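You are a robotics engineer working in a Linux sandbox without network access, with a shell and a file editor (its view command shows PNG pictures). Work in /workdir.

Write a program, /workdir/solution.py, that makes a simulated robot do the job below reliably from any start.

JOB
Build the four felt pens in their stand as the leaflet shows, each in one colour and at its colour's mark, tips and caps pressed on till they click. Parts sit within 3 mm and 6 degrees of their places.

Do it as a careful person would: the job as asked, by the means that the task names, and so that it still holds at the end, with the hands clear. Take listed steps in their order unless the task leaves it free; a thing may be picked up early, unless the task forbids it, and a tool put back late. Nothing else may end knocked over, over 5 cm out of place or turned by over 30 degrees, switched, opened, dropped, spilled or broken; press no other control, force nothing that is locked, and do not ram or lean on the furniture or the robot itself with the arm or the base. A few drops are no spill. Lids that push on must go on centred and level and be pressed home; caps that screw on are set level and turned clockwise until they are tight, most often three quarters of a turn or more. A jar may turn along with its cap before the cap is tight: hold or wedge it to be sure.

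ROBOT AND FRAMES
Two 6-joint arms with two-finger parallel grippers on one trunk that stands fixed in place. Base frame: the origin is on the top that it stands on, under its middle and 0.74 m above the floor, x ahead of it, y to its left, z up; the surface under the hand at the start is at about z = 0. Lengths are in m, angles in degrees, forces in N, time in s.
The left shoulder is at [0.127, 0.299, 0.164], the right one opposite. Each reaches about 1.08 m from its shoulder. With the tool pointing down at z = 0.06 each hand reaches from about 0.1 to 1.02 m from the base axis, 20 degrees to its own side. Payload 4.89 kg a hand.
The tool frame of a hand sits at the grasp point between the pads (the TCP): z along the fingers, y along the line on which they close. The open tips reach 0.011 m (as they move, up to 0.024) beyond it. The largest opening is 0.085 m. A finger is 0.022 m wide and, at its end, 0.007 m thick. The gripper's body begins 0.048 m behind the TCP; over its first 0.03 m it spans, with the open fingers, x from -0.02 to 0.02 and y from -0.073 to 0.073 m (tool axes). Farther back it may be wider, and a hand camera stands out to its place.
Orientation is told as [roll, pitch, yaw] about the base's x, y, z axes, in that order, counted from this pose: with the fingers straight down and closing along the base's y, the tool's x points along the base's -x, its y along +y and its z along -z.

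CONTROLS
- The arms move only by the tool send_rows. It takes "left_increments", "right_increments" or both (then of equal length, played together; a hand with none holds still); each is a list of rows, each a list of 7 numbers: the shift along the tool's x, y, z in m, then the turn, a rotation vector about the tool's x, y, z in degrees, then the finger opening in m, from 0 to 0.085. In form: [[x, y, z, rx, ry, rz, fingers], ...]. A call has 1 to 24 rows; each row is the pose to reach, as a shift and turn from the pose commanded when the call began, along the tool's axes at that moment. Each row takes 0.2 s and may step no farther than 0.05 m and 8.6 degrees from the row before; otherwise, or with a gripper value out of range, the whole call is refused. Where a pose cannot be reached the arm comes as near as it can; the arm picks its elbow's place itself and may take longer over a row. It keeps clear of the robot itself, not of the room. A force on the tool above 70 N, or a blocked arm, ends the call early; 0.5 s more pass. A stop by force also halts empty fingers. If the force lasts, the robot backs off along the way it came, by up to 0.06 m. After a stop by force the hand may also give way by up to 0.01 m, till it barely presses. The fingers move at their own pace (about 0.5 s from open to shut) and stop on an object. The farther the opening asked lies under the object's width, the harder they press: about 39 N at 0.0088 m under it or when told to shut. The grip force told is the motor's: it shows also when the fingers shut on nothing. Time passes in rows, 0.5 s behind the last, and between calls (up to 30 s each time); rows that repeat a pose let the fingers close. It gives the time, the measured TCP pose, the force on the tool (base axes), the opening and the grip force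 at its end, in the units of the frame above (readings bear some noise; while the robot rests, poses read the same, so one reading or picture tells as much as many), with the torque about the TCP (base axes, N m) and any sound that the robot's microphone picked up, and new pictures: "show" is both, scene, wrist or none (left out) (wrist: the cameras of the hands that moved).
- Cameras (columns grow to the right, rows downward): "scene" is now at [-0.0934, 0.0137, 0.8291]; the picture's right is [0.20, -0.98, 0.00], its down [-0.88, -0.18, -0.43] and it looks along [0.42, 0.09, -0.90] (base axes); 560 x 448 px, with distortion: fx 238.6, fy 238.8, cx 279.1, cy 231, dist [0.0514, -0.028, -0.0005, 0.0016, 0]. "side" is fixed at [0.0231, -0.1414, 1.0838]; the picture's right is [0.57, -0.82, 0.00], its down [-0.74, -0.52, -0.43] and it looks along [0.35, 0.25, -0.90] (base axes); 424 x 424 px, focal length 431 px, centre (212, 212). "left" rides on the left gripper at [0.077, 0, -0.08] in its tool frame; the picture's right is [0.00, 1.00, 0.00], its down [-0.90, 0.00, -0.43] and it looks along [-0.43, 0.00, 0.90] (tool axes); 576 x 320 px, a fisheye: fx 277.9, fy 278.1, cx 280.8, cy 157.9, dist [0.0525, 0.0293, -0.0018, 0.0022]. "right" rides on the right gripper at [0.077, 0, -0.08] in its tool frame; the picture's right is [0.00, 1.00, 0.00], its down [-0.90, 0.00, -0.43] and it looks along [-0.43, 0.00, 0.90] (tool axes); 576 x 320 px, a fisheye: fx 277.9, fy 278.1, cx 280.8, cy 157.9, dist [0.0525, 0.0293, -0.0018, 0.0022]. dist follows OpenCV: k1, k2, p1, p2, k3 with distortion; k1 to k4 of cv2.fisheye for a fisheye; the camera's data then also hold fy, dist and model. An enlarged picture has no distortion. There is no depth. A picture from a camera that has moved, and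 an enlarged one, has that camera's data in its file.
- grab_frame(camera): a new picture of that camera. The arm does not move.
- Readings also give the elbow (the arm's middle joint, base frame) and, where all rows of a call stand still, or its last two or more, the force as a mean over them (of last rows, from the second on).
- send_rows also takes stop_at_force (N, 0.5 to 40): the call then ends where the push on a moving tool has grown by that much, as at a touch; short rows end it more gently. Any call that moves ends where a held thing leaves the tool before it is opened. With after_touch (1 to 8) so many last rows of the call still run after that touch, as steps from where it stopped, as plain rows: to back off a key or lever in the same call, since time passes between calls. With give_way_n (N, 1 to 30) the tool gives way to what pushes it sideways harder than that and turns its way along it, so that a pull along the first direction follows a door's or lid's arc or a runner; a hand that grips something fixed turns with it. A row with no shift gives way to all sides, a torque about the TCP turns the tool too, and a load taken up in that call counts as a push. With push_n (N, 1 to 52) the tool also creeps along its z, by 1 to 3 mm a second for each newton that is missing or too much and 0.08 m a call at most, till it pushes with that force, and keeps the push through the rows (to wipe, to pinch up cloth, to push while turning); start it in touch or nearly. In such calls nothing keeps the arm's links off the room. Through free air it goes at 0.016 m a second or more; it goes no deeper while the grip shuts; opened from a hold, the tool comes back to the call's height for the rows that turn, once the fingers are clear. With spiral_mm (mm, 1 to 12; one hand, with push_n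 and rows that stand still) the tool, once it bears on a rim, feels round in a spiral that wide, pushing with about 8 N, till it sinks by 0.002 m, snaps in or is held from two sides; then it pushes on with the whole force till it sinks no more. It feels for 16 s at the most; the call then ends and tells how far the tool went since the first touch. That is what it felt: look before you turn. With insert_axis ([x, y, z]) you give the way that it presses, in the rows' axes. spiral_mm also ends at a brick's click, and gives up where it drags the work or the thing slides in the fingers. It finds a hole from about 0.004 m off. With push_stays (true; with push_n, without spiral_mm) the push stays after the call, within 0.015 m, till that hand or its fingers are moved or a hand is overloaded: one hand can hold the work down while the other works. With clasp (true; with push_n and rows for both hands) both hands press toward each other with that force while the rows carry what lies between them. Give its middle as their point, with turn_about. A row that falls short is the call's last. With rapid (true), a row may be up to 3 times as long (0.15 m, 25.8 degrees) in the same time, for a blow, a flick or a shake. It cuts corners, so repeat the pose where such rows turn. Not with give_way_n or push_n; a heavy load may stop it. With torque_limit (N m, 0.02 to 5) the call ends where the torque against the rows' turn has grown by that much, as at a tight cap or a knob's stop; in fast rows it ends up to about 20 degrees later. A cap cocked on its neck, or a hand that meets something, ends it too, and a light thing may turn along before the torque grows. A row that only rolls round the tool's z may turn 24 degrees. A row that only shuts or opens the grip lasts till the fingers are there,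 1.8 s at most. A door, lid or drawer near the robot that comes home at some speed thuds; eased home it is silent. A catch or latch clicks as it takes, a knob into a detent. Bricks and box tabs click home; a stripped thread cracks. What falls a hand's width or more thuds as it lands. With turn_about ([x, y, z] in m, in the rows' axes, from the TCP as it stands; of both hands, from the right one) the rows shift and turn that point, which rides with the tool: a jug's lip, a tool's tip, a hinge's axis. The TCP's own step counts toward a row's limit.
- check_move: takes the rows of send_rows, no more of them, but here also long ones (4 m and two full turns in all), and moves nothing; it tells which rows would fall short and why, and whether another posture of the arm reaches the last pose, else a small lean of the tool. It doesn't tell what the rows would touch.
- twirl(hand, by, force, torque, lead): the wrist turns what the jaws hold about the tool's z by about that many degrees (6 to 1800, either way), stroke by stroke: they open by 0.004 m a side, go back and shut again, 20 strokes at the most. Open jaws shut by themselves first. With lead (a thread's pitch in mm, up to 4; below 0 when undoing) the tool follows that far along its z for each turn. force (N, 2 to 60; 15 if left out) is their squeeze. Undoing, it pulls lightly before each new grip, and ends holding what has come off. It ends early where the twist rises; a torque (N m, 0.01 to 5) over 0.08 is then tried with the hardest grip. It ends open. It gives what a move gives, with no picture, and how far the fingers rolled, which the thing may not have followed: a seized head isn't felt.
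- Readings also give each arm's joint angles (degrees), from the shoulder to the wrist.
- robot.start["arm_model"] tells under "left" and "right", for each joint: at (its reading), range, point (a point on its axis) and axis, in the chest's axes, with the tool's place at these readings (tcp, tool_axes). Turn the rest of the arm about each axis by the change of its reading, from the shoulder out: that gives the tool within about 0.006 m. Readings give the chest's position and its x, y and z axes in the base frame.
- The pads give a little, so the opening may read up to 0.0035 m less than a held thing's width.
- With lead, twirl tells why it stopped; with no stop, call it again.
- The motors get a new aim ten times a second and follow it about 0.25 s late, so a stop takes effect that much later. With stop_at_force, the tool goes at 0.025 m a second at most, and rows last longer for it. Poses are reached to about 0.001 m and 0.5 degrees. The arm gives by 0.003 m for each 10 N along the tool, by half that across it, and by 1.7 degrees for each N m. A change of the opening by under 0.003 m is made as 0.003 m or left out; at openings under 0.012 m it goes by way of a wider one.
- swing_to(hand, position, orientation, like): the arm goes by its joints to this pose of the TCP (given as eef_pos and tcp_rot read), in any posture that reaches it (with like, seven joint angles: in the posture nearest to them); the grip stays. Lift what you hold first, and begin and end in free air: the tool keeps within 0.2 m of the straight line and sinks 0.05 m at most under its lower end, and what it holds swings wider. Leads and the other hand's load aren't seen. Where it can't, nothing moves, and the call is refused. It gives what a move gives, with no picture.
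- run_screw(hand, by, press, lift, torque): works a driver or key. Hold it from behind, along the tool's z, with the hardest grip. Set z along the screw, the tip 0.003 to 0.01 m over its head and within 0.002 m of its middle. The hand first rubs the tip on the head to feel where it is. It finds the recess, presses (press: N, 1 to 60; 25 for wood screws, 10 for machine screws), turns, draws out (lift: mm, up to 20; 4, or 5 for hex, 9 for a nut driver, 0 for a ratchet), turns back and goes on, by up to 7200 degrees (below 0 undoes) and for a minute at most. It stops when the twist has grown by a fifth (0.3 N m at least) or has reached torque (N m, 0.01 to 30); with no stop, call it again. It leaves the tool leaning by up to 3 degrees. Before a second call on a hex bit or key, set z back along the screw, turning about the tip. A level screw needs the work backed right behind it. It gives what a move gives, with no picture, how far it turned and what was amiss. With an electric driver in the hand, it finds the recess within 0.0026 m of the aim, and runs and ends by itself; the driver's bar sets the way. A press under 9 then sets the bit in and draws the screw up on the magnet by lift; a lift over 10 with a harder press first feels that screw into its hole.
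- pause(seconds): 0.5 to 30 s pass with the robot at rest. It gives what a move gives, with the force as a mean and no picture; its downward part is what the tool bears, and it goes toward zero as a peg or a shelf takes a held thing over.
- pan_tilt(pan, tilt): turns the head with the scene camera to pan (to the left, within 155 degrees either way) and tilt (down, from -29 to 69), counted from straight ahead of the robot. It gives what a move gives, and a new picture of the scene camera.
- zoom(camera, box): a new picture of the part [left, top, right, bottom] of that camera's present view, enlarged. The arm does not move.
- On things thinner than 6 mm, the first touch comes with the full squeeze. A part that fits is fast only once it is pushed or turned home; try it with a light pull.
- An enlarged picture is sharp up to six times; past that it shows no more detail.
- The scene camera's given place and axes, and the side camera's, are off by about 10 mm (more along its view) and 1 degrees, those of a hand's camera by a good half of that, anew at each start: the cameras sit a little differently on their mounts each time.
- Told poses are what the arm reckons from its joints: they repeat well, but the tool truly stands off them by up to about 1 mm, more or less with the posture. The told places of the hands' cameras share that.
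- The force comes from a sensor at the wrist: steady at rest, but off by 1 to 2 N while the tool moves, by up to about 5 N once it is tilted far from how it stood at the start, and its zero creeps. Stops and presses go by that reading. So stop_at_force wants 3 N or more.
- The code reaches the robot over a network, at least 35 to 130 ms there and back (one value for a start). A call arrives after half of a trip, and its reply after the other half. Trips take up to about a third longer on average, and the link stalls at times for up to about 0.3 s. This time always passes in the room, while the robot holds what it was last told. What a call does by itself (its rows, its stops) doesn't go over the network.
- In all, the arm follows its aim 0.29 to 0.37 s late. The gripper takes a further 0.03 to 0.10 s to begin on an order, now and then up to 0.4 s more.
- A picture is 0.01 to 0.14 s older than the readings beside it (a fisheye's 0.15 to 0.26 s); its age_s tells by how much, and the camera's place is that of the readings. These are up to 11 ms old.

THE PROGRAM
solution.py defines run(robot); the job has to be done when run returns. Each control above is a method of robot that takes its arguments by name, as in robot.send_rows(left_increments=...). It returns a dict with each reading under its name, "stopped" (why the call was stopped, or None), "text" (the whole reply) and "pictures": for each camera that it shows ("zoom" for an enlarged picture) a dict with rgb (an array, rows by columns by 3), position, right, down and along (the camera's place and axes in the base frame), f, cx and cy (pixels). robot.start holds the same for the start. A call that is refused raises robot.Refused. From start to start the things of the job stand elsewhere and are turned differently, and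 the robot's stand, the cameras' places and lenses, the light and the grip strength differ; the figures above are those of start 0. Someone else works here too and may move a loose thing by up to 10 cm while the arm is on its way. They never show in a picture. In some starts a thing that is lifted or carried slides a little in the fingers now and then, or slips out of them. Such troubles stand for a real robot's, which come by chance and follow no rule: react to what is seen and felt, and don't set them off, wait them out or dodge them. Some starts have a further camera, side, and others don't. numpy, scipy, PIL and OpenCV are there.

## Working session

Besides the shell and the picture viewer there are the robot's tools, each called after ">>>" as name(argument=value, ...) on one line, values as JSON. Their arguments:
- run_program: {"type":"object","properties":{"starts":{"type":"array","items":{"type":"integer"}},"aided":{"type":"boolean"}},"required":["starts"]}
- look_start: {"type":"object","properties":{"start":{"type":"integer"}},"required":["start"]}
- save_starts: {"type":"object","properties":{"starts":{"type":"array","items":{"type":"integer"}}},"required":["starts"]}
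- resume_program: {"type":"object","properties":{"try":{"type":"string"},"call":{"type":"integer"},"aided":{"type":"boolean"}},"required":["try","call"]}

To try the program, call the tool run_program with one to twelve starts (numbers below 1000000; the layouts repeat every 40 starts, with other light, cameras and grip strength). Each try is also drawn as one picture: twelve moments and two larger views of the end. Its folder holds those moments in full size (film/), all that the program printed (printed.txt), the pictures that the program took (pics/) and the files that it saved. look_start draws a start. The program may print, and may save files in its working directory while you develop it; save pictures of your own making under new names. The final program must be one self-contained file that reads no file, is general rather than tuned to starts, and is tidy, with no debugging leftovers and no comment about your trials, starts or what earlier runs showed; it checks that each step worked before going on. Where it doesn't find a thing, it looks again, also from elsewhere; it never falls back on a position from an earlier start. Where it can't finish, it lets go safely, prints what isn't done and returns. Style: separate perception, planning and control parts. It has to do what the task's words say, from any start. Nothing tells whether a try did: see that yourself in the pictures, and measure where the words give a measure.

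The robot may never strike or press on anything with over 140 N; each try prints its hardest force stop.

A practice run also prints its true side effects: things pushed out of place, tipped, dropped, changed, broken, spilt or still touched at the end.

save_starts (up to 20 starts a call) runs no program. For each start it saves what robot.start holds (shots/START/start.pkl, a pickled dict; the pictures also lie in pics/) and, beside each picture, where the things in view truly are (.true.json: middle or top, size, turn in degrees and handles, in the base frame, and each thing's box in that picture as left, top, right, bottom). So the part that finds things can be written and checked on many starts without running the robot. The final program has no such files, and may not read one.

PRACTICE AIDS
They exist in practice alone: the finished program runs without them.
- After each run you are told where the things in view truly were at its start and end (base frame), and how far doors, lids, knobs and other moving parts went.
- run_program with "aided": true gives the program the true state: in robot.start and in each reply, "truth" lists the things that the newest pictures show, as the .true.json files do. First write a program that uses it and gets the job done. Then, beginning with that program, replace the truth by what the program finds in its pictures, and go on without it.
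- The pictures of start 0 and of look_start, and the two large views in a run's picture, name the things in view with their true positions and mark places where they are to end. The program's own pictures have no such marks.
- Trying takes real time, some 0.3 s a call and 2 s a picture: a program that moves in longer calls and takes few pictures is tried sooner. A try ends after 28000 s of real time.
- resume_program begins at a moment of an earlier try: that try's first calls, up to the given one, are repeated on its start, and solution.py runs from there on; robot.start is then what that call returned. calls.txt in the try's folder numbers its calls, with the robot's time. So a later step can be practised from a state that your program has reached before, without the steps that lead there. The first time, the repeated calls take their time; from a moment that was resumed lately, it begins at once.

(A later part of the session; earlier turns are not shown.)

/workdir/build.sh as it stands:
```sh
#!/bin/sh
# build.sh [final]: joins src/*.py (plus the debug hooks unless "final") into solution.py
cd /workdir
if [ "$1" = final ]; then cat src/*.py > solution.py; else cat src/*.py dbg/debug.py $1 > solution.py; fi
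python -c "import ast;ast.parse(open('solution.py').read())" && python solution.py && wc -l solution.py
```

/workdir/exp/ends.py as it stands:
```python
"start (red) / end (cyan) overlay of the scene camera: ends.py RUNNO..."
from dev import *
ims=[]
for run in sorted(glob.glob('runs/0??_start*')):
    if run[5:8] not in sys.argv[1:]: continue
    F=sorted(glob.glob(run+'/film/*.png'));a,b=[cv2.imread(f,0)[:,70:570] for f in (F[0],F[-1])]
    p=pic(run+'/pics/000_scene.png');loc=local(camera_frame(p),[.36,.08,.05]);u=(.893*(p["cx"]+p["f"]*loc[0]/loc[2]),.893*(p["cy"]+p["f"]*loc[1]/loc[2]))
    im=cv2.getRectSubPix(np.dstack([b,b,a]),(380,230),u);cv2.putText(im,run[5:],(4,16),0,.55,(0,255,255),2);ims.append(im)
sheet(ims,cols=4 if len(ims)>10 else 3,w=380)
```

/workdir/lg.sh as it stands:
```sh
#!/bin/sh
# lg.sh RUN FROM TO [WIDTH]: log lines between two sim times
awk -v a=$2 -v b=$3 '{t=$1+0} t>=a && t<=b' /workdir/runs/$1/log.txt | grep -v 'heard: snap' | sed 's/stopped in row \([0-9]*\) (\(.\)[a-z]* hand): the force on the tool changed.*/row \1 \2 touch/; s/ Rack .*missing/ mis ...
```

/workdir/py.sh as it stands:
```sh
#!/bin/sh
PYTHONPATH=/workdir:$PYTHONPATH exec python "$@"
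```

>>> run_program(starts=[325,327,331,334,335,337,341,346])

```text
start 325: the program ran to its end; ended at 1655 s after 1022 calls; force stops 0; side effects: none; picture: runs/037_start325/film.png
truly, at the start (base frame, m): pen stand middle [0.293, 0.042, 0.015], turned 15.0 degrees; felt pen barrel middle [0.341, 0.293, 0.048], turned -86.0 degrees; ink core middle [0.273, 0.345, 0.039], turned -86.0 degrees; felt pen barrel middle [0.333, 0.405, 0.048], turned -86.0 degrees; ink core middle [0.28, 0.233, 0.039], turned -86.0 degrees; felt pen barrel middle [0.344, 0.237, 0.048], turned -86.0 degrees; ink core middle [0.27, 0.401, 0.039], turned -86.0 degrees; felt pen barrel middle [0.337, 0.349, 0.048], turned -86.0 degrees; ink core middle [0.277, 0.289, 0.039], turned -86.0 degrees; felt pen tip middle [0.234, -0.286, 0.007], turned -122.0 degrees; felt pen cap middle [0.309, -0.187, 0.025], turned -103.0 degrees; felt pen tip middle [0.229, -0.249, 0.007], turned -52.0 degrees; felt pen cap middle [0.421, -0.111, 0.008], turned 63.0 degrees; felt pen tip middle [0.239, -0.181, 0.007], turned -105.0 degrees; felt pen cap middle [0.319, -0.251, 0.025], turned 99.0 degrees; felt pen tip middle [0.283, -0.121, 0.027], turned -90.0 degrees
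truly, at the end (base frame, m): pen stand middle [0.293, 0.042, 0.015], turned 15.0 degrees; felt pen barrel middle [0.216, 0.029, 0.048], turned 0.0 degrees; ink core middle [0.216, 0.029, 0.047], turned 148.0 degrees; felt pen barrel middle [0.266, 0.043, 0.048], turned -42.0 degrees; ink core middle [0.265, 0.043, 0.047], turned -38.0 degrees; felt pen barrel middle [0.316, 0.057, 0.048], turned 3.0 degrees; ink core middle [0.316, 0.057, 0.047], turned 138.0 degrees; felt pen barrel middle [0.366, 0.07, 0.048], turned -23.0 degrees; ink core middle [0.366, 0.07, 0.047], turned -43.0 degrees; felt pen tip middle [0.216, 0.029, 0.104], turned -2.0 degrees; felt pen cap middle [0.217, 0.029, 0.105], turned 14.0 degrees; felt pen tip middle [0.266, 0.043, 0.103], turned -30.0 degrees; felt pen cap middle [0.267, 0.043, 0.105], turned 16.0 degrees; felt pen tip middle [0.316, 0.057, 0.103], turned 47.0 degrees; felt pen cap middle [0.318, 0.057, 0.105], turned 15.0 degrees; felt pen tip middle [0.366, 0.071, 0.103], turned 40.0 degrees
1655s c1022 z108 All four pens are built. (3 setbacks, cpu 67)

start 327: the program ran to its end; ended at 1730 s after 1075 calls; force stops 0; side effects: none; picture: runs/037_start327/film.png
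truly, at the start (base frame, m): pen stand middle [0.318, 0.006, 0.015], turned -59.0 degrees; felt pen barrel middle [0.334, 0.263, 0.048], turned -88.0 degrees; ink core middle [0.268, 0.317, 0.039], turned -88.0 degrees; felt pen barrel middle [0.33, 0.375, 0.048], turned -88.0 degrees; ink core middle [0.272, 0.205, 0.039], turned -88.0 degrees; felt pen barrel middle [0.336, 0.207, 0.048], turned -88.0 degrees; ink core middle [0.266, 0.373, 0.039], turned -88.0 degrees; felt pen barrel middle [0.332, 0.319, 0.048], turned -88.0 degrees; ink core middle [0.27, 0.261, 0.039], turned -88.0 degrees; felt pen tip middle [0.212, -0.346, 0.007], turned 159.0 degrees; felt pen cap middle [0.428, -0.255, 0.008], turned 11.0 degrees; felt pen tip middle [0.218, -0.274, 0.007], turned 78.0 degrees; felt pen cap middle [0.348, -0.171, 0.041], turned 0.0 degrees; felt pen tip middle [0.24, -0.225, 0.007], turned 73.0 degrees; felt pen cap middle [0.348, -0.283, 0.041], turned 0.0 degrees; felt pen tip middle [0.207, -0.201, 0.007], turned -70.0 degrees
truly, at the end (base frame, m): pen stand middle [0.317, 0.006, 0.015], turned -58.0 degrees; felt pen barrel middle [0.283, 0.077, 0.048], turned -42.0 degrees; ink core middle [0.284, 0.077, 0.047], turned -92.0 degrees; felt pen barrel middle [0.311, 0.033, 0.048], turned -45.0 degrees; ink core middle [0.311, 0.033, 0.047], turned -29.0 degrees; felt pen barrel middle [0.338, -0.012, 0.048], turned -47.0 degrees; ink core middle [0.339, -0.011, 0.047], turned 114.0 degrees; felt pen barrel middle [0.365, -0.056, 0.048], turned -44.0 degrees; ink core middle [0.365, -0.056, 0.047], turned -63.0 degrees; felt pen tip middle [0.283, 0.077, 0.103], turned -164.0 degrees; felt pen cap middle [0.284, 0.076, 0.105], turned -59.0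 degrees; felt pen tip middle [0.311, 0.033, 0.103], turned -106.0 degrees; felt pen cap middle [0.312, 0.032, 0.105], turned -58.0 degrees; felt pen tip middle [0.338, -0.012, 0.103], turned -165.0 degrees; felt pen cap middle [0.339, -0.013, 0.105], turned -58.0 degrees; felt pen tip middle [0.365, -0.056, 0.103], turned -164.0 degrees
1730s c1075 z117 All four pens are built. (2 setbacks, cpu 78)

start 331: the program ran to its end; ended at 1906 s after 1197 calls; force stops 0; side effects: none; picture: runs/037_start331/film.png
truly, at the start (base frame, m): pen stand middle [0.276, -0.018, 0.015], turned -6.0 degrees; felt pen barrel middle [0.341, 0.238, 0.048], turned -98.0 degrees; ink core middle [0.285, 0.302, 0.039], turned -98.0 degrees; felt pen barrel middle [0.356, 0.349, 0.048], turned -98.0 degrees; ink core middle [0.27, 0.192, 0.039], turned -98.0 degrees; felt pen barrel middle [0.333, 0.183, 0.048], turned -98.0 degrees; ink core middle [0.293, 0.358, 0.039], turned -98.0 degrees; felt pen barrel middle [0.349, 0.294, 0.048], turned -98.0 degrees; ink core middle [0.278, 0.247, 0.039], turned -98.0 degrees; felt pen tip middle [0.237, -0.336, 0.007], turned 72.0 degrees; felt pen cap middle [0.328, -0.258, 0.025], turned -107.0 degrees; felt pen tip middle [0.283, -0.283, 0.027], turned -90.0 degrees; felt pen cap middle [0.373, -0.13, 0.02], turned -173.0 degrees; felt pen tip middle [0.219, -0.248, 0.007], turned -34.0 degrees; felt pen cap middle [0.368, -0.318, 0.025], turned -14.0 degrees; felt pen tip middle [0.214, -0.193, 0.007], turned -66.0 degrees
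truly, at the end (base frame, m): pen stand middle [0.276, -0.018, 0.015], turned -6.0 degrees; felt pen barrel middle [0.2, -0.003, 0.048], turned -36.0 degrees; ink core middle [0.2, -0.002, 0.047], turned -72.0 degrees; felt pen barrel middle [0.252, -0.008, 0.048], turned -43.0 degrees; ink core middle [0.252, -0.007, 0.047], turned -38.0 degrees; felt pen barrel middle [0.303, -0.013, 0.048], turned -35.0 degrees; ink core middle [0.303, -0.013, 0.047], turned -79.0 degrees; felt pen barrel middle [0.355, -0.019, 0.048], turned -51.0 degrees; ink core middle [0.355, -0.019, 0.047], turned -47.0 degrees; felt pen tip middle [0.2, -0.003, 0.103], turned 76.0 degrees; felt pen cap middle [0.201, -0.003, 0.105], turned -6.0 degrees; felt pen tip middle [0.252, -0.008, 0.103], turned 16.0 degrees; felt pen cap middle [0.253, -0.008, 0.105], turned -5.0 degrees; felt pen tip middle [0.303, -0.013, 0.103], turned 90.0 degrees; felt pen cap middle [0.304, -0.013, 0.105], turned -6.0 degrees; felt pen tip middle [0.355, -0.018, 0.103], turned 105.0 degrees
1906s c1197 z130 All four pens are built. (2 setbacks, cpu 109)

start 334: the program ran to its end; ended at 2102 s after 1355 calls; force stops 0; side effects: none; picture: runs/037_start334/film.png
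truly, at the start (base frame, m): pen stand middle [0.331, 0.088, 0.015], turned 57.0 degrees; felt pen barrel middle [0.335, 0.32, 0.048], turned -85.0 degrees; ink core middle [0.266, 0.37, 0.039], turned -85.0 degrees; felt pen barrel middle [0.325, 0.431, 0.048], turned -85.0 degrees; ink core middle [0.277, 0.258, 0.039], turned -85.0 degrees; felt pen barrel middle [0.341, 0.264, 0.048], turned -85.0 degrees; ink core middle [0.261, 0.425, 0.039], turned -85.0 degrees; felt pen barrel middle [0.33, 0.376, 0.048], turned -85.0 degrees; ink core middle [0.272, 0.314, 0.039], turned -85.0 degrees; felt pen tip middle [0.232, -0.271, 0.007], turned -119.0 degrees; felt pen cap middle [0.327, -0.188, 0.025], turned 171.0 degrees; felt pen tip middle [0.242, -0.205, 0.007], turned 73.0 degrees; felt pen cap middle [0.392, -0.138, 0.018], turned 89.0 degrees; felt pen tip middle [0.283, -0.177, 0.027], turned -90.0 degrees; felt pen cap middle [0.355, -0.25, 0.025], turned 89.0 degrees; felt pen tip middle [0.238, -0.125, 0.007], turned -61.0 degrees
truly, at the end (base frame, m): pen stand middle [0.331, 0.088, 0.015], turned 57.0 degrees; felt pen barrel middle [0.282, 0.027, 0.048], turned -102.0 degrees; ink core middle [0.282, 0.027, 0.047], turned 127.0 degrees; felt pen barrel middle [0.31, 0.071, 0.048], turned -29.0 degrees; ink core middle [0.31, 0.071, 0.047], turned -13.0 degrees; felt pen barrel middle [0.339, 0.114, 0.048], turned 61.0 degrees; ink core middle [0.339, 0.115, 0.047], turned 126.0 degrees; felt pen barrel middle [0.367, 0.158, 0.048], turned -13.0 degrees; ink core middle [0.367, 0.157, 0.047], turned -63.0 degrees; felt pen tip middle [0.282, 0.027, 0.103], turned -120.0 degrees; felt pen cap middle [0.282, 0.028, 0.105], turned 56.0 degrees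; felt pen tip middle [0.31, 0.071, 0.103], turned -152.0 degrees; felt pen cap middle [0.311, 0.072, 0.105], turned 56.0 degrees; felt pen tip middle [0.339, 0.114, 0.103], turned 30.0 degrees; felt pen cap middle [0.339, 0.115, 0.105], turned 57.0 degrees; felt pen tip middle [0.367, 0.158, 0.103], turned 31.0 degrees
2102s c1355 z171 All four pens are built. (5 setbacks, cpu 146)

start 335: the program ran to its end; ended at 1925 s after 1148 calls; force stops 0; side effects: none; picture: runs/037_start335/film.png
truly, at the start (base frame, m): pen stand middle [0.264, 0.022, 0.015], turned 12.0 degrees; felt pen barrel middle [0.332, 0.213, 0.048], turned -90.0 degrees; ink core middle [0.268, 0.269, 0.039], turned -90.0 degrees; felt pen barrel middle [0.332, 0.325, 0.048], turned -90.0 degrees; ink core middle [0.267, 0.157, 0.039], turned -90.0 degrees; felt pen barrel middle [0.331, 0.157, 0.048], turned -90.0 degrees; ink core middle [0.268, 0.325, 0.039], turned -90.0 degrees; felt pen barrel middle [0.332, 0.269, 0.048], turned -90.0 degrees; ink core middle [0.268, 0.213, 0.039], turned -90.0 degrees; felt pen tip middle [0.282, -0.434, 0.007], turned 1.0 degrees; felt pen cap middle [0.348, -0.277, 0.041], turned 0.0 degrees; felt pen tip middle [0.242, -0.347, 0.007], turned 86.0 degrees; felt pen cap middle [0.336, -0.17, 0.008], turned 95.0 degrees; felt pen tip middle [0.233, -0.3, 0.007], turned 97.0 degrees; felt pen cap middle [0.426, -0.331, 0.008], turned -119.0 degrees; felt pen tip middle [0.283, -0.221, 0.027], turned -90.0 degrees
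truly, at the end (base frame, m): pen stand middle [0.264, 0.022, 0.015], turned 12.0 degrees; felt pen barrel middle [0.186, 0.014, 0.048], turned -16.0 degrees; ink core middle [0.187, 0.014, 0.047], turned -65.0 degrees; felt pen barrel middle [0.237, 0.025, 0.048], turned -46.0 degrees; felt pen barrel middle [0.288, 0.036, 0.048], turned 0.0 degrees; ink core middle [0.288, 0.036, 0.047], turned 76.0 degrees; felt pen barrel middle [0.339, 0.046, 0.048], turned -31.0 degrees; ink core middle [0.339, 0.046, 0.047], turned -33.0 degrees; felt pen tip middle [0.186, 0.014, 0.103], turned 30.0 degrees; felt pen cap middle [0.187, 0.014, 0.105], turned 11.0 degrees; felt pen tip middle [0.238, 0.025, 0.103], turned -121.0 degrees; felt pen cap middle [0.239, 0.025, 0.105], turned 10.0 degrees; felt pen tip middle [0.288, 0.035, 0.103], turned 134.0 degrees; felt pen cap middle [0.29, 0.036, 0.105], turned 11.0 degrees; felt pen cap middle [0.34, 0.046, 0.105], turned 12.0 degrees; yellow t-shirt middle [0.232, 0.534, 0.035], its own corners (two of the hem, then the upper outer ends) [[0.207, 0.594, 0.001], [0.254, 0.543, 0.001], [0.22, 0.43, 0.002], [0.192, 0.51, 0.001]], the middle of its top edge [0.211, 0.518, 0.077], 17% lying open
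1925s c1148 z138 All four pens are built. (1 setbacks, cpu 121)

start 337: the program ran to its end; ended at 1752 s after 1034 calls; force stops 0; side effects: none; picture: runs/037_start337/film.png
truly, at the start (base frame, m): pen stand middle [0.332, 0.007, 0.015], turned -142.0 degrees; felt pen barrel middle [0.326, 0.22, 0.048], turned -89.0 degrees; ink core middle [0.261, 0.275, 0.039], turned -89.0 degrees; felt pen barrel middle [0.324, 0.332, 0.048], turned -89.0 degrees; ink core middle [0.262, 0.163, 0.039], turned -89.0 degrees; felt pen barrel middle [0.326, 0.164, 0.048], turned -89.0 degrees; ink core middle [0.26, 0.331, 0.039], turned -89.0 degrees; felt pen barrel middle [0.325, 0.276, 0.048], turned -89.0 degrees; ink core middle [0.262, 0.219, 0.039], turned -89.0 degrees; felt pen tip middle [0.247, -0.388, 0.007], turned 104.0 degrees; felt pen cap middle [0.391, -0.211, 0.008], turned -1.0 degrees; felt pen tip middle [0.206, -0.309, 0.007], turned 46.0 degrees; felt pen cap middle [0.302, -0.113, 0.008], turned 85.0 degrees; felt pen tip middle [0.242, -0.218, 0.007], turned -85.0 degrees; felt pen cap middle [0.348, -0.283, 0.041], turned 0.0 degrees; felt pen tip middle [0.236, -0.173, 0.007], turned -123.0 degrees
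truly, at the end (base frame, m): pen stand middle [0.332, 0.007, 0.015], turned -142.0 degrees; felt pen barrel middle [0.399, 0.05, 0.048], turned 16.0 degrees; ink core middle [0.399, 0.05, 0.047], turned -14.0 degrees; felt pen barrel middle [0.358, 0.017, 0.048], turned -45.0 degrees; ink core middle [0.358, 0.017, 0.047], turned -43.0 degrees; felt pen barrel middle [0.317, -0.015, 0.048], turned 14.0 degrees; ink core middle [0.317, -0.015, 0.047], turned 136.0 degrees; felt pen barrel middle [0.276, -0.047, 0.048], turned -44.0 degrees; ink core middle [0.276, -0.047, 0.047], turned -34.0 degrees; felt pen tip middle [0.399, 0.05, 0.104], turned 60.0 degrees; felt pen cap middle [0.398, 0.049, 0.105], turned -142.0 degrees; felt pen tip middle [0.358, 0.017, 0.103], turned -135.0 degrees; felt pen cap middle [0.357, 0.016, 0.105], turned -142.0 degrees; felt pen tip middle [0.317, -0.015, 0.103], turned -82.0 degrees; felt pen cap middle [0.316, -0.016, 0.105], turned -142.0 degrees; felt pen tip middle [0.276, -0.047, 0.103], turned -59.0 degrees
1752s c1034 z110 All four pens are built. (0 setbacks, cpu 76)

start 341: the program ran to its end; ended at 1381 s after 900 calls; force stops 0; side effects: none; picture: runs/037_start341/film.png
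truly, at the start (base frame, m): pen stand middle [0.26, -0.007, 0.015], turned -17.0 degrees; felt pen barrel middle [0.338, 0.204, 0.048], turned -100.0 degrees; ink core middle [0.285, 0.27, 0.039], turned -100.0 degrees; felt pen barrel middle [0.357, 0.315, 0.048], turned -100.0 degrees; ink core middle [0.266, 0.16, 0.039], turned -100.0 degrees; felt pen barrel middle [0.329, 0.149, 0.048], turned -100.0 degrees; ink core middle [0.294, 0.326, 0.039], turned -100.0 degrees; felt pen barrel middle [0.348, 0.26, 0.048], turned -100.0 degrees; ink core middle [0.275, 0.215, 0.039], turned -100.0 degrees; felt pen tip middle [0.234, -0.329, 0.007], turned 161.0 degrees; felt pen cap middle [0.425, -0.202, 0.008], turned -86.0 degrees; felt pen cap middle [0.416, -0.158, 0.008], turned -148.0 degrees; felt pen tip middle [0.283, -0.227, 0.027], turned -90.0 degrees; felt pen cap middle [0.414, -0.281, 0.008], turned 39.0 degrees; felt pen tip middle [0.283, -0.171, 0.027], turned -90.0 degrees; felt pen cap middle [0.432, -0.368, 0.008], turned -103.0 degrees
truly, at the end (base frame, m): pen stand middle [0.26, -0.007, 0.015], turned -17.0 degrees; felt pen barrel middle [0.187, 0.023, 0.048], turned -37.0 degrees; ink core middle [0.187, 0.024, 0.047], turned -84.0 degrees; felt pen barrel middle [0.237, 0.008, 0.048], turned -55.0 degrees; ink core middle [0.237, 0.007, 0.047], turned -68.0 degrees; felt pen barrel middle [0.287, -0.007, 0.048], turned -39.0 degrees; ink core middle [0.287, -0.008, 0.047], turned -66.0 degrees; felt pen barrel middle [0.337, -0.023, 0.048], turned -54.0 degrees; ink core middle [0.337, -0.022, 0.047], turned -65.0 degrees; felt pen tip middle [0.187, 0.023, 0.103], turned 61.0 degrees; felt pen cap middle [0.188, 0.023, 0.105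], turned -17.0 degrees; felt pen cap middle [0.239, 0.007, 0.105], turned -17.0 degrees; felt pen tip middle [0.287, -0.007, 0.103], turned -120.0 degrees; felt pen cap middle [0.288, -0.008, 0.105], turned -17.0 degrees; felt pen tip middle [0.337, -0.023, 0.103], turned -105.0 degrees; felt pen cap middle [0.338, -0.023, 0.105], turned -17.0 degrees
1381s c900 z95 All four pens are built. (0 setbacks, cpu 65)

start 346: the program ran to its end; ended at 1531 s after 954 calls; force stops 0; side effects: none; picture: runs/037_start346/film.png
truly, at the start (base frame, m): pen stand middle [0.337, 0.125, 0.015], turned 4.0 degrees; felt pen barrel middle [0.345, 0.283, 0.048], turned -89.0 degrees; ink core middle [0.28, 0.338, 0.039], turned -89.0 degrees; felt pen barrel middle [0.343, 0.395, 0.048], turned -89.0 degrees; ink core middle [0.281, 0.226, 0.039], turned -89.0 degrees; felt pen barrel middle [0.345, 0.227, 0.048], turned -89.0 degrees; ink core middle [0.279, 0.394, 0.039], turned -89.0 degrees; felt pen barrel middle [0.344, 0.339, 0.048], turned -89.0 degrees; ink core middle [0.281, 0.282, 0.039], turned -89.0 degrees; felt pen tip middle [0.23, -0.33, 0.007], turned -52.0 degrees; felt pen cap middle [0.334, -0.162, 0.025], turned -73.0 degrees; felt pen tip middle [0.225, -0.267, 0.007], turned -21.0 degrees; felt pen cap middle [0.355, -0.102, 0.025], turned 41.0 degrees; felt pen tip middle [0.218, -0.184, 0.007], turned -147.0 degrees; felt pen cap middle [0.402, -0.299, 0.01], turned 143.0 degrees; felt pen tip middle [0.192, -0.137, 0.007], turned 14.0 degrees
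truly, at the end (base frame, m): pen stand middle [0.337, 0.125, 0.015], turned 4.0 degrees; felt pen barrel middle [0.259, 0.127, 0.048], turned -16.0 degrees; felt pen barrel middle [0.311, 0.131, 0.048], turned -29.0 degrees; felt pen barrel middle [0.362, 0.135, 0.048], turned -14.0 degrees; felt pen barrel middle [0.414, 0.139, 0.048], turned -14.0 degrees; felt pen tip middle [0.259, 0.127, 0.103], turned -106.0 degrees; felt pen cap middle [0.261, 0.127, 0.105], turned 4.0 degrees; felt pen tip middle [0.311, 0.131, 0.103], turned -77.0 degrees; felt pen cap middle [0.312, 0.131, 0.105], turned 4.0 degrees; felt pen tip middle [0.362, 0.135, 0.103], turned 77.0 degrees; felt pen cap middle [0.364, 0.135, 0.105], turned 2.0 degrees; felt pen tip middle [0.414, 0.139, 0.103], turned -75.0 degrees; felt pen cap middle [0.416, 0.139, 0.105], turned 4.0 degrees; barrel block middle [0.312, 0.311, 0.011], turned -89.0 degrees; yellow t-shirt middle [0.232, 0.634, 0.035], its own corners (two of the hem, then the upper outer ends) [[0.207, 0.694, 0.001], [0.254, 0.643, 0.001], [0.22, 0.53, 0.002], [0.192, 0.61, 0.001]], the middle of its top edge [0.211, 0.618, 0.077], 17% lying open
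1531s c954 z102 All four pens are built. (0 setbacks, cpu 62)
```

```bash
cd /workdir && ./build.sh final && cp solution.py runs/good_037.py; for d in runs/037_*; do echo $d; grep -h '##' $d/log.txt | cut -c1-160; done; ./py.sh exp/ends.py 037
```

```text
2512 solution.py
runs/037_start325
1123s c679 z72 ## The green tip did not go in.
1423s c878 z93 ## The blue cap did not go in.
1434s c885 z94 ## The blue cap did not go in.
1655s c1022 z108 ## All four pens are built.
runs/037_start327
261s c157 z27 ## The green barrel did not go in.
629s c393 z50 ## Looking again, since the red tip is not where it was.
1730s c1075 z117 ## All four pens are built.
runs/037_start331
1279s c788 z95 ## The red cap did not go in.
1289s c795 z96 ## The red cap did not go in.
1906s c1197 z130 ## All four pens are built.
runs/037_start334
846s c525 z60 ## Looking again, since the green tip is missing.
1152s c722 z81 ## Looking again, since the red tip is not where it was.
1520s c969 z121 ## Looking again, since the hand was stopped on its way.
1525s c972 z121 ## The red cap slipped out of the fingers.
1591s c1018 z131 ## Looking again, since the red cap is not where it was.
2102s c1355 z171 ## All four pens are built.
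runs/037_start335
937s c548 z79 ## Looking again, since the green tip is not where it was.
1925s c1148 z138 ## All four pens are built.
runs/037_start337
1752s c1034 z110 ## All four pens are built.
runs/037_start341
1381s c900 z95 ## All four pens are built.
runs/037_start346
1531s c954 z102 ## All four pens are built.
```

View /workdir/pics/m.png

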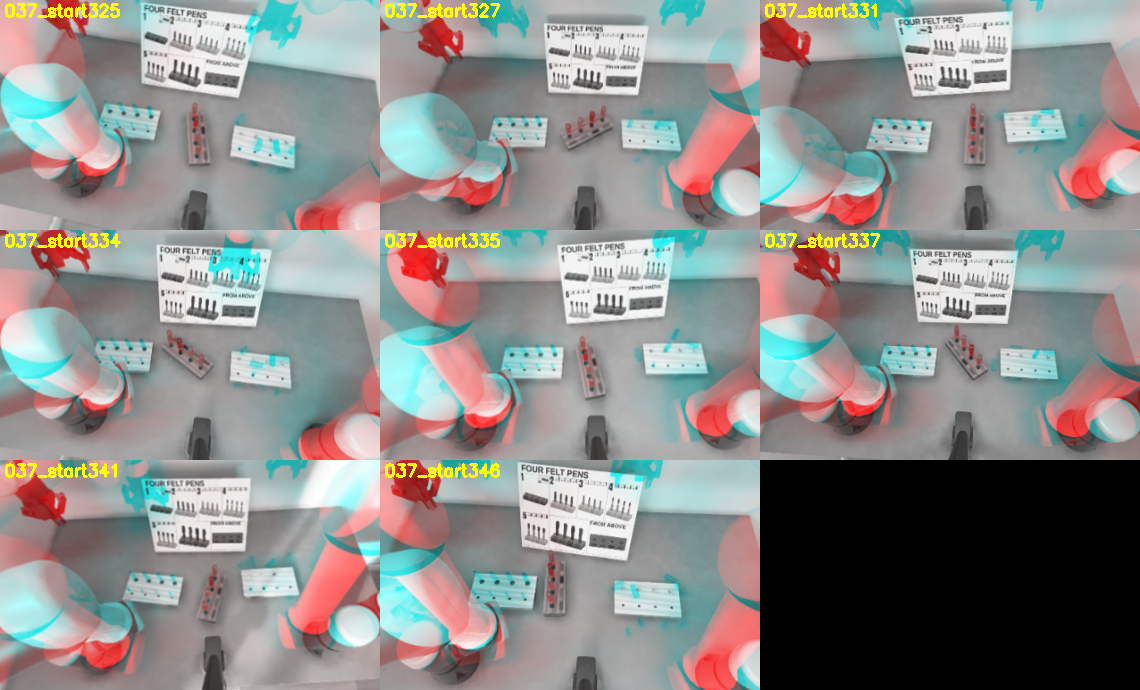

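```bash
cd /workdir && ./lg.sh 037_start334 700 960 200; echo ....; ./lg.sh 037_start334 1080 1300 200; echo ....; ./lg.sh 037_start334 1480 1760 200
```

```text
704s c431 z54   seen gre-tip:0.84
704s c431 z54 inspect green tip [232.4 -270.5 6.1] yaw -29 pitch -1.6 moved [-0.2 0.2 0.9]
704s c431 z54 pick False right green tip w [85.2] None
704s c431 z54 pick False left green tip w [0.0] None
716s c437 z55   confirm right green tip [0.4 -0.1 0.0] 0.89 tilt 22 open [20.5]
725s c443 z55 pick True right green tip w [13.2] [-6.1 -0.2 24.7][0.94 0.00 -0.34]
742s c450 z55 laid [175.3 -57.6 77.8]
756s c460 z57   seen gre-tip:0.86
756s c460 z57 inspect green tip [180.0 -59.2 5.9] yaw -30 pitch -0.1 moved [0.0 0.8 -0.8]
768s c467 z58   confirm right green tip [0.4 -0.3 0.0] 0.99 tilt 45 open [25.4]
779s c474 z58 pick True right green tip w [13.2] [5.1 -0.2 32.8][-0.71 0.00 -0.71]
789s c480 z59   held 0.74 foot [0.7 0.3 -0.2] tilt [0.0 1.4 0.0]
789s c480 z59   seat [281.6 26.6 83.7] stand 0.77 [-0.3 -0.4 0.2] pen 0.74 [-0.1 -0.1 -0.2]
812s c500 z59   press 0 zero -0.5 11.5/-1 9.6/-0 8.6/2 7.9/4 7.1/7 6.8/8 6.5/10 5.4/13 5.1/15 4.4/17 4.0/19 3.4/22 2.3/22 0.6/23 -0.3/24 -1.2/13 -0.8/4 -0.6/1 0.5/-1
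812s c500 z59 insert True green tip off [0.5 0.5 -0.5] F [0.1 0.3 -0.9]
827s c510 z60   stop: row 6 r touch
828s c511 z60   gap [0.0] F [0.7 0.5 0.1] stand 0.79 [0.3 0.5 0.2]
840s c520 z60   stop: stopped in row 2 (right hand): the held thing left the tool; the commanded pose is now the measured one
842s c522 z60   stop: stopped in row 2 (right hand): the held thing left the tool; the commanded pose is now the measured one
843s c523 z60   press 0 zero -0.3 3.9/3 3.3/6 2.8/9 2.5/11 1.9/14 1.7/14 -0.1/17 0.1/8 0.0/1 0.4/0
846s c525 z60 ## Looking again, since the green tip is missing.
846s c525 z60   last fits {'Stand': 0.79, 'Board': 0.92, 'Part': 0.74} green tip [180.4 -59.5 6.2] yaw -30 pitch -0.5 0.99
901s c565 z68   seen blu-cap:0.91 red-tip:0.85 gre-cap:0.84 bla-tip:0.81 bla-cap:0.79 blu-tip:0.77 red-cap:0.71 bla-cap:0.56 red-cap:0.55 blu-tip:0.51 bla-cap:0.47
901s c565 z68   seen gre-cap:0.79 bla-tip:0.78 blu-tip:0.77 red-cap:0.76
901s c565 z68 stock Stand [331.8 88.4 -0.4] 57.1 missing ['green tip']
942s c579 z70   seen blu-tip:0.87
942s c579 z70 inspect blue tip [239.0 -124.1 6.8] yaw -61 pitch -1.0 moved [-0.3 0.2 0.4]
942s c579 z70 pick False right blue tip w [84.9] None
942s c579 z70 pick False left blue tip w [85.2] None
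942s c579 z70 pick False right blue tip w [84.9] None
942s c579 z70 pick False left blue tip w [85.2] None
953s c585 z71   confirm right blue tip [-0.5 -0.1 0.0] 0.98 tilt 12 open [30.0]
958s c588 z71   stop: row 6 r touch
959s c589 z71   gap [-0.2] F [0.2 0.4 0.3] stand 0.41 [-0.0 -0.0 0.0]
....
1092s c678 z77   press 0 zero 0.3 11.2/0 9.9/2 9.3/4 9.1/5 8.0/8 7.8/9 7.3/12 6.6/14 6.2/16 5.8/18 5.4/20 5.0/24 3.6/24 2.3/25 1.4/25 -0.7/24 -0.7/16 -0.4/7 -0.3/3 -0.3/1
1092s c678 z77 insert True black tip off [-0.7 -1.0 -1.3] F [0.5 0.0 0.8]
1106s c688 z78   stop: row 7 r touch
1107s c689 z78   gap [0.7] F [0.5 -0.2 0.1] stand 0.89 [-0.2 0.1 0.7]
1121s c700 z78   stop: stopped in row 2 (right hand): the held thing left the tool; the commanded pose is now the measured one
1124s c702 z78   stop: stopped in row 2 (right hand): the held thing left the tool; the commanded pose is now the measured one
1125s c703 z78   press 1 zero -0.3 3.7/3 3.6/7 3.4/9 3.2/11 2.7/13 2.7/17 2.6/20 2.6/22 -0.8/19 -0.9/12 -2.1/0 -1.2/0
1128s c705 z78 DONE black tip 1
1141s c716 z80   seen red-tip:0.90
1141s c716 z80 inspect red tip [222.9 -198.3 6.7] yaw 73 pitch -0.0 moved [-0.4 -0.1 0.4]
1152s c722 z81 ## Looking again, since the red tip is not where it was.
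1152s c722 z81   last fits {'Stand': 0.89, 'Board': 0.98, 'Part': 0.0} black tip [221.0 -196.5 6.7] yaw 81 pitch -0.0 0.00
1206s c762 z89   seen blu-cap:0.93 red-tip:0.87 gre-cap:0.83 bla-cap:0.82 red-cap:0.70 red-cap:0.58
1206s c762 z89   seen gre-cap:0.88 red-cap:0.74 bla-tip:0.70
1206s c762 z89 stock Stand [331.9 88.5 -0.3] 57.1 missing ['green tip']
1245s c776 z91   seen red-tip:0.91
1245s c776 z91 inspect red tip [160.7 -203.3 6.3] yaw 57 pitch -0.1 moved [-0.5 0.1 0.5]
1255s c782 z92   confirm right red tip [0.0 0.2 0.0] 0.99 tilt 45 open [25.4]
1266s c789 z92 pick True right red tip w [13.2] [5.4 -0.2 32.1][-0.70 -0.01 -0.71]
1275s c795 z93   held 0.75 foot [0.9 0.7 0.6] tilt [-0.2 1.0 0.2]
1275s c795 z93   seat [310.8 72.1 83.0] stand 0.41 [-0.5 0.3 0.2] pen 0.73 [-0.1 0.8 0.3]
1296s c813 z93   press 1 zero -0.2 11.4/0 9.8/1 9.2/2 8.3/4 7.6/7 7.1/8 6.1/10 5.8/12 5.4/14 5.1/16 4.2/19 3.9/21 0.5/18 0.8/8 1.0/4 1.3/1 1.4/0
1296s c813 z93 insert True red tip off [-1.0 -0.8 0.4] F [0.3 0.4 0.2]
1299s c815 z93 DONE red tip 1
....
1491s c951 z120   seen red-cap:0.84
1491s c951 z120 inspect red cap [392.6 -138.5 19.5] yaw -29 pitch -29.2 moved [-0.5 0.2 0.7]
1491s c951 z120 pick False right red cap w [84.9] None
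1491s c951 z120 pick False left red cap w [23.7] None
1504s c958 z121   confirm right red cap [-0.3 -0.1 0.0] 0.60 tilt 9 open [31.7]
1515s c965 z121 pick True right red cap w [18.3] [-11.0 0.1 16.4][0.94 0.00 0.34]
1519s c968 z121   stop: stopped in row 10 (right hand): the held thing left the tool; the commanded pose is now the measured one
1519s c968 z121   heard: thud
1520s c969 z121 ## Looking again, since the hand was stopped on its way.
1520s c969 z121   last fits {'Stand': 0.7, 'Board': 0.87, 'Part': 0.6} red cap [391.5 -138.2 19.5] yaw 150 pitch 29.7 0.60
1525s c972 z121 ## The red cap slipped out of the fingers.
1575s c1009 z129   seen blu-cap:0.89 gre-cap:0.84 bla-cap:0.83 red-cap:0.62 red-cap:0.53 bla-cap:0.45
1575s c1009 z129   seen gre-cap:0.75 red-cap:0.71
1575s c1009 z129 stock Stand [331.7 88.5 0.1] 57.1 missing []
1591s c1018 z131   seen 
1591s c1018 z131 ## Looking again, since the red cap is not where it was.
1591s c1018 z131   last fits {'Stand': 0.72, 'Board': 0.56, 'Part': 0.26} red cap [330.9 64.4 35.5] yaw -18 pitch 8.5 0.20
1641s c1056 z139   seen gre-cap:0.76
1641s c1056 z139   seen red-cap:0.88 blu-cap:0.86 gre-cap:0.83 bla-cap:0.74 red-cap:0.62
1641s c1056 z139 stock Stand [331.8 88.6 -0.2] 57.1 missing []
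1658s c1066 z141   seen bla-cap:0.85 gre-cap:0.80 blu-cap:0.71
1658s c1066 z141 inspect green cap [329.5 -187.9 25.8] yaw 81 pitch 1.3 moved [-0.2 0.1 1.5]
1671s c1073 z142   confirm right green cap [-0.6 0.1 -0.0] 0.57 tilt 44 open [29.4]
1682s c1080 z142 pick True right green cap w [21.3] [6.8 0.1 31.9][-0.70 0.00 -0.71]
1690s c1086 z143   held 0.89 foot [-0.4 -1.5 0.7] tilt [0.1 -0.5 -0.1]
1690s c1086 z143   seat [281.9 27.6 80.0] stand 0.96 [-0.1 0.1 0.4] pen 0.84 [-0.6 0.4 -0.1]
1697s c1089 z143 insert True green cap off [-0.0 -0.6 1.7] F [0.1 0.1 2.2]
1707s c1096 z144   clip 77.9 green cap [282.3 27.0 104.6] yaw -177 pitch 90.0 0.77
1724s c1104 z144   twist True right -78
1727s c1108 z145   clip -0.1 green cap [282.0 27.4 104.4] yaw 159 pitch 90.0 0.79
1737s c1115 z146   stop: row 6 r touch
1738s c1116 z146   gap [0.4] F [0.6 -0.4 2.0] stand 0.87 [0.1 -0.2 0.7]
1747s c1124 z146   press 1 zero 0.5 4.3/4 4.0/8 3.9/11 3.7/13 2.6/15 3.0/6 3.0/3 3.1/1
1752s c1129 z147   clip -1.1 green cap [282.0 27.4 103.9] yaw 135 pitch 89.9 0.79
1752s c1129 z147 DONE green cap 1
```

```bash
cd /workdir && ./lg.sh 037_start325 1085 1145 200; echo ...; ./lg.sh 037_start325 1385 1455 200; echo ...; ./lg.sh 037_start331 1245 1310 200; echo ...; ./lg.sh 037_start327 235 280 200
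```

```text
1094s c658 z71   confirm right green tip [0.4 0.1 0.0] 0.98 tilt 46 open [22.5]
1104s c665 z71 pick True right green tip w [13.2] [5.4 0.3 32.4][-0.71 0.00 -0.71]
1113s c671 z72   held 0.79 foot [0.5 -0.7 -0.3] tilt [0.1 0.3 -0.1]
1113s c671 z72   seat [215.8 28.8 82.6] stand 0.88 [0.7 0.7 0.4] pen 0.86 [-0.1 0.5 -0.2]
1123s c679 z72   press 0 zero -1.1 10.9/-0 9.9/-0 9.7/3 9.3/6 9.2/9 9.4/4 9.6/-2
1123s c679 z72 insert False green tip off [0.8 -0.5 8.6] F [1.3 2.2 -1.7]
1123s c679 z72 ## The green tip did not go in.
1126s c682 z73   held 0.75 foot [0.3 0.3 -0.0] tilt [-0.0 0.2 0.0]
1126s c682 z73   seat [215.7 28.9 82.5] stand 0.87 [-0.2 0.1 -0.2] pen 0.88 [-0.0 0.5 -0.1]
1143s c697 z73   press 1 zero -1.9 11.8/-1 10.0/-1 9.5/0 8.4/2 7.5/4 7.4/6 6.4/8 5.6/10 5.1/12 4.6/14 2.0/12 2.3/4 2.5/-0 2.8/-1
1143s c697 z73 insert True green tip off [0.9 -0.4 1.8] F [0.8 2.3 -1.4]
...
1392s c861 z92   confirm right blue cap [-0.1 -0.2 0.0] 0.63 tilt 43 open [29.4]
1403s c868 z92 pick True right blue cap w [20.8] [16.9 -0.6 42.3][-0.71 -0.00 -0.71]
1414s c874 z93   held 0.87 foot [3.5 -0.5 -8.3] tilt [0.2 15.1 -0.2]
1414s c874 z93   seat [365.7 69.6 79.7] stand 0.00 [0.0 0.0 0.0] pen 0.89 [-0.0 -0.1 -0.1]
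1422s c877 z93   stop: row 10 r touch
1423s c878 z93 insert False blue cap off [-0.5 -1.1 10.4] F [0.6 1.6 -2.2]
1423s c878 z93 ## The blue cap did not go in.
1426s c881 z94   held 0.84 foot [-0.3 -0.4 -0.0] tilt [0.1 0.3 -0.2]
1426s c881 z94   seat [365.3 68.5 79.7] stand 0.00 [0.0 0.0 0.0] pen 0.92 [-0.1 -0.9 -0.2]
1432s c884 z94   stop: row 10 r touch
1434s c885 z94 insert False blue cap off [0.6 0.4 9.7] F [-0.2 3.1 -2.2]
1434s c885 z94 ## The blue cap did not go in.
1437s c888 z95   held 0.85 foot [-0.4 -0.1 0.8] tilt [0.1 -0.9 -0.2]
1437s c888 z95   seat [365.8 68.1 79.6] stand 0.00 [0.0 0.0 0.0] pen 0.91 [0.2 -1.3 -0.3]
1444s c891 z95   stop: row 11 r touch
1445s c892 z95 insert True blue cap off [-0.0 0.4 7.2] F [0.1 3.2 -2.0]
1454s c898 z96   clip -146.5 blue cap [365.5 70.4 105.2] yaw 89 pitch 89.9 0.79
...
1252s c771 z94   confirm right red cap [0.1 -0.1 0.0] 0.58 tilt 44 open [32.2]
1263s c778 z94 pick True right red cap w [18.4] [15.7 -0.1 40.4][-0.71 -0.00 -0.71]
1273s c784 z95   held 0.94 foot [2.1 -0.1 0.2] tilt [-0.0 2.4 0.0]
1273s c784 z95   seat [251.1 -8.6 80.3] stand 0.00 [0.0 0.0 0.0] pen 0.85 [0.5 -0.1 -0.1]
1278s c787 z95   stop: row 4 r touch
1279s c788 z95 insert False red cap off [0.5 -0.2 33.9] F [-0.6 1.3 1.3]
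1279s c788 z95 ## The red cap did not go in.
1282s c791 z96   held 0.94 foot [0.1 0.2 0.0] tilt [0.0 0.2 -0.0]
1282s c791 z96   seat [251.0 -8.2 80.3] stand 0.00 [0.0 0.0 0.0] pen 0.82 [0.3 0.1 -0.0]
1288s c794 z96   stop: row 4 r touch
1289s c795 z96 insert False red cap off [0.1 0.1 33.6] F [-1.1 1.9 1.4]
1289s c795 z96 ## The red cap did not go in.
1292s c798 z97   held 0.90 foot [-0.2 0.2 -0.1] tilt [0.0 -0.1 -0.0]
1292s c798 z97   seat [251.1 -8.5 80.3] stand 0.00 [0.0 0.0 0.0] pen 0.81 [0.4 -0.1 -0.1]
1300s c801 z97 insert True red cap off [-0.2 0.2 0.6] F [-0.3 1.5 0.5]
1309s c807 z98   clip 102.9 red cap [250.9 -7.3 104.0] yaw 90 pitch 90.0 0.74
...
238s c142 z26   confirm left green barrel [0.2 0.4 -0.2] 0.82 tilt 0 open [29.0]
250s c149 z26 pick True left green barrel w [16.4] [-0.1 0.5 81.9][0.00 -0.00 -1.00]
256s c154 z27   held 0.82 foot [-0.3 -0.1 -0.4] tilt [0.6 0.2 0.0]
256s c154 z27   seat [284.6 77.6 4.3] stand 0.94 [-0.1 0.3 0.1]
260s c156 z27   stop: row 7 l touch
261s c157 z27 insert False green barrel off [0.8 -0.4 23.5] F [0.0 -0.2 0.2]
261s c157 z27 ## The green barrel did not go in.
264s c160 z28   held 0.78 foot [0.1 -0.1 -0.3] tilt [-0.1 0.1 0.0]
264s c160 z28   seat [284.5 77.5 4.5] stand 0.96 [-0.0 -0.1 0.2]
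270s c163 z28 insert True green barrel off [0.4 -0.1 0.5] F [-0.3 -0.8 -0.2]
```

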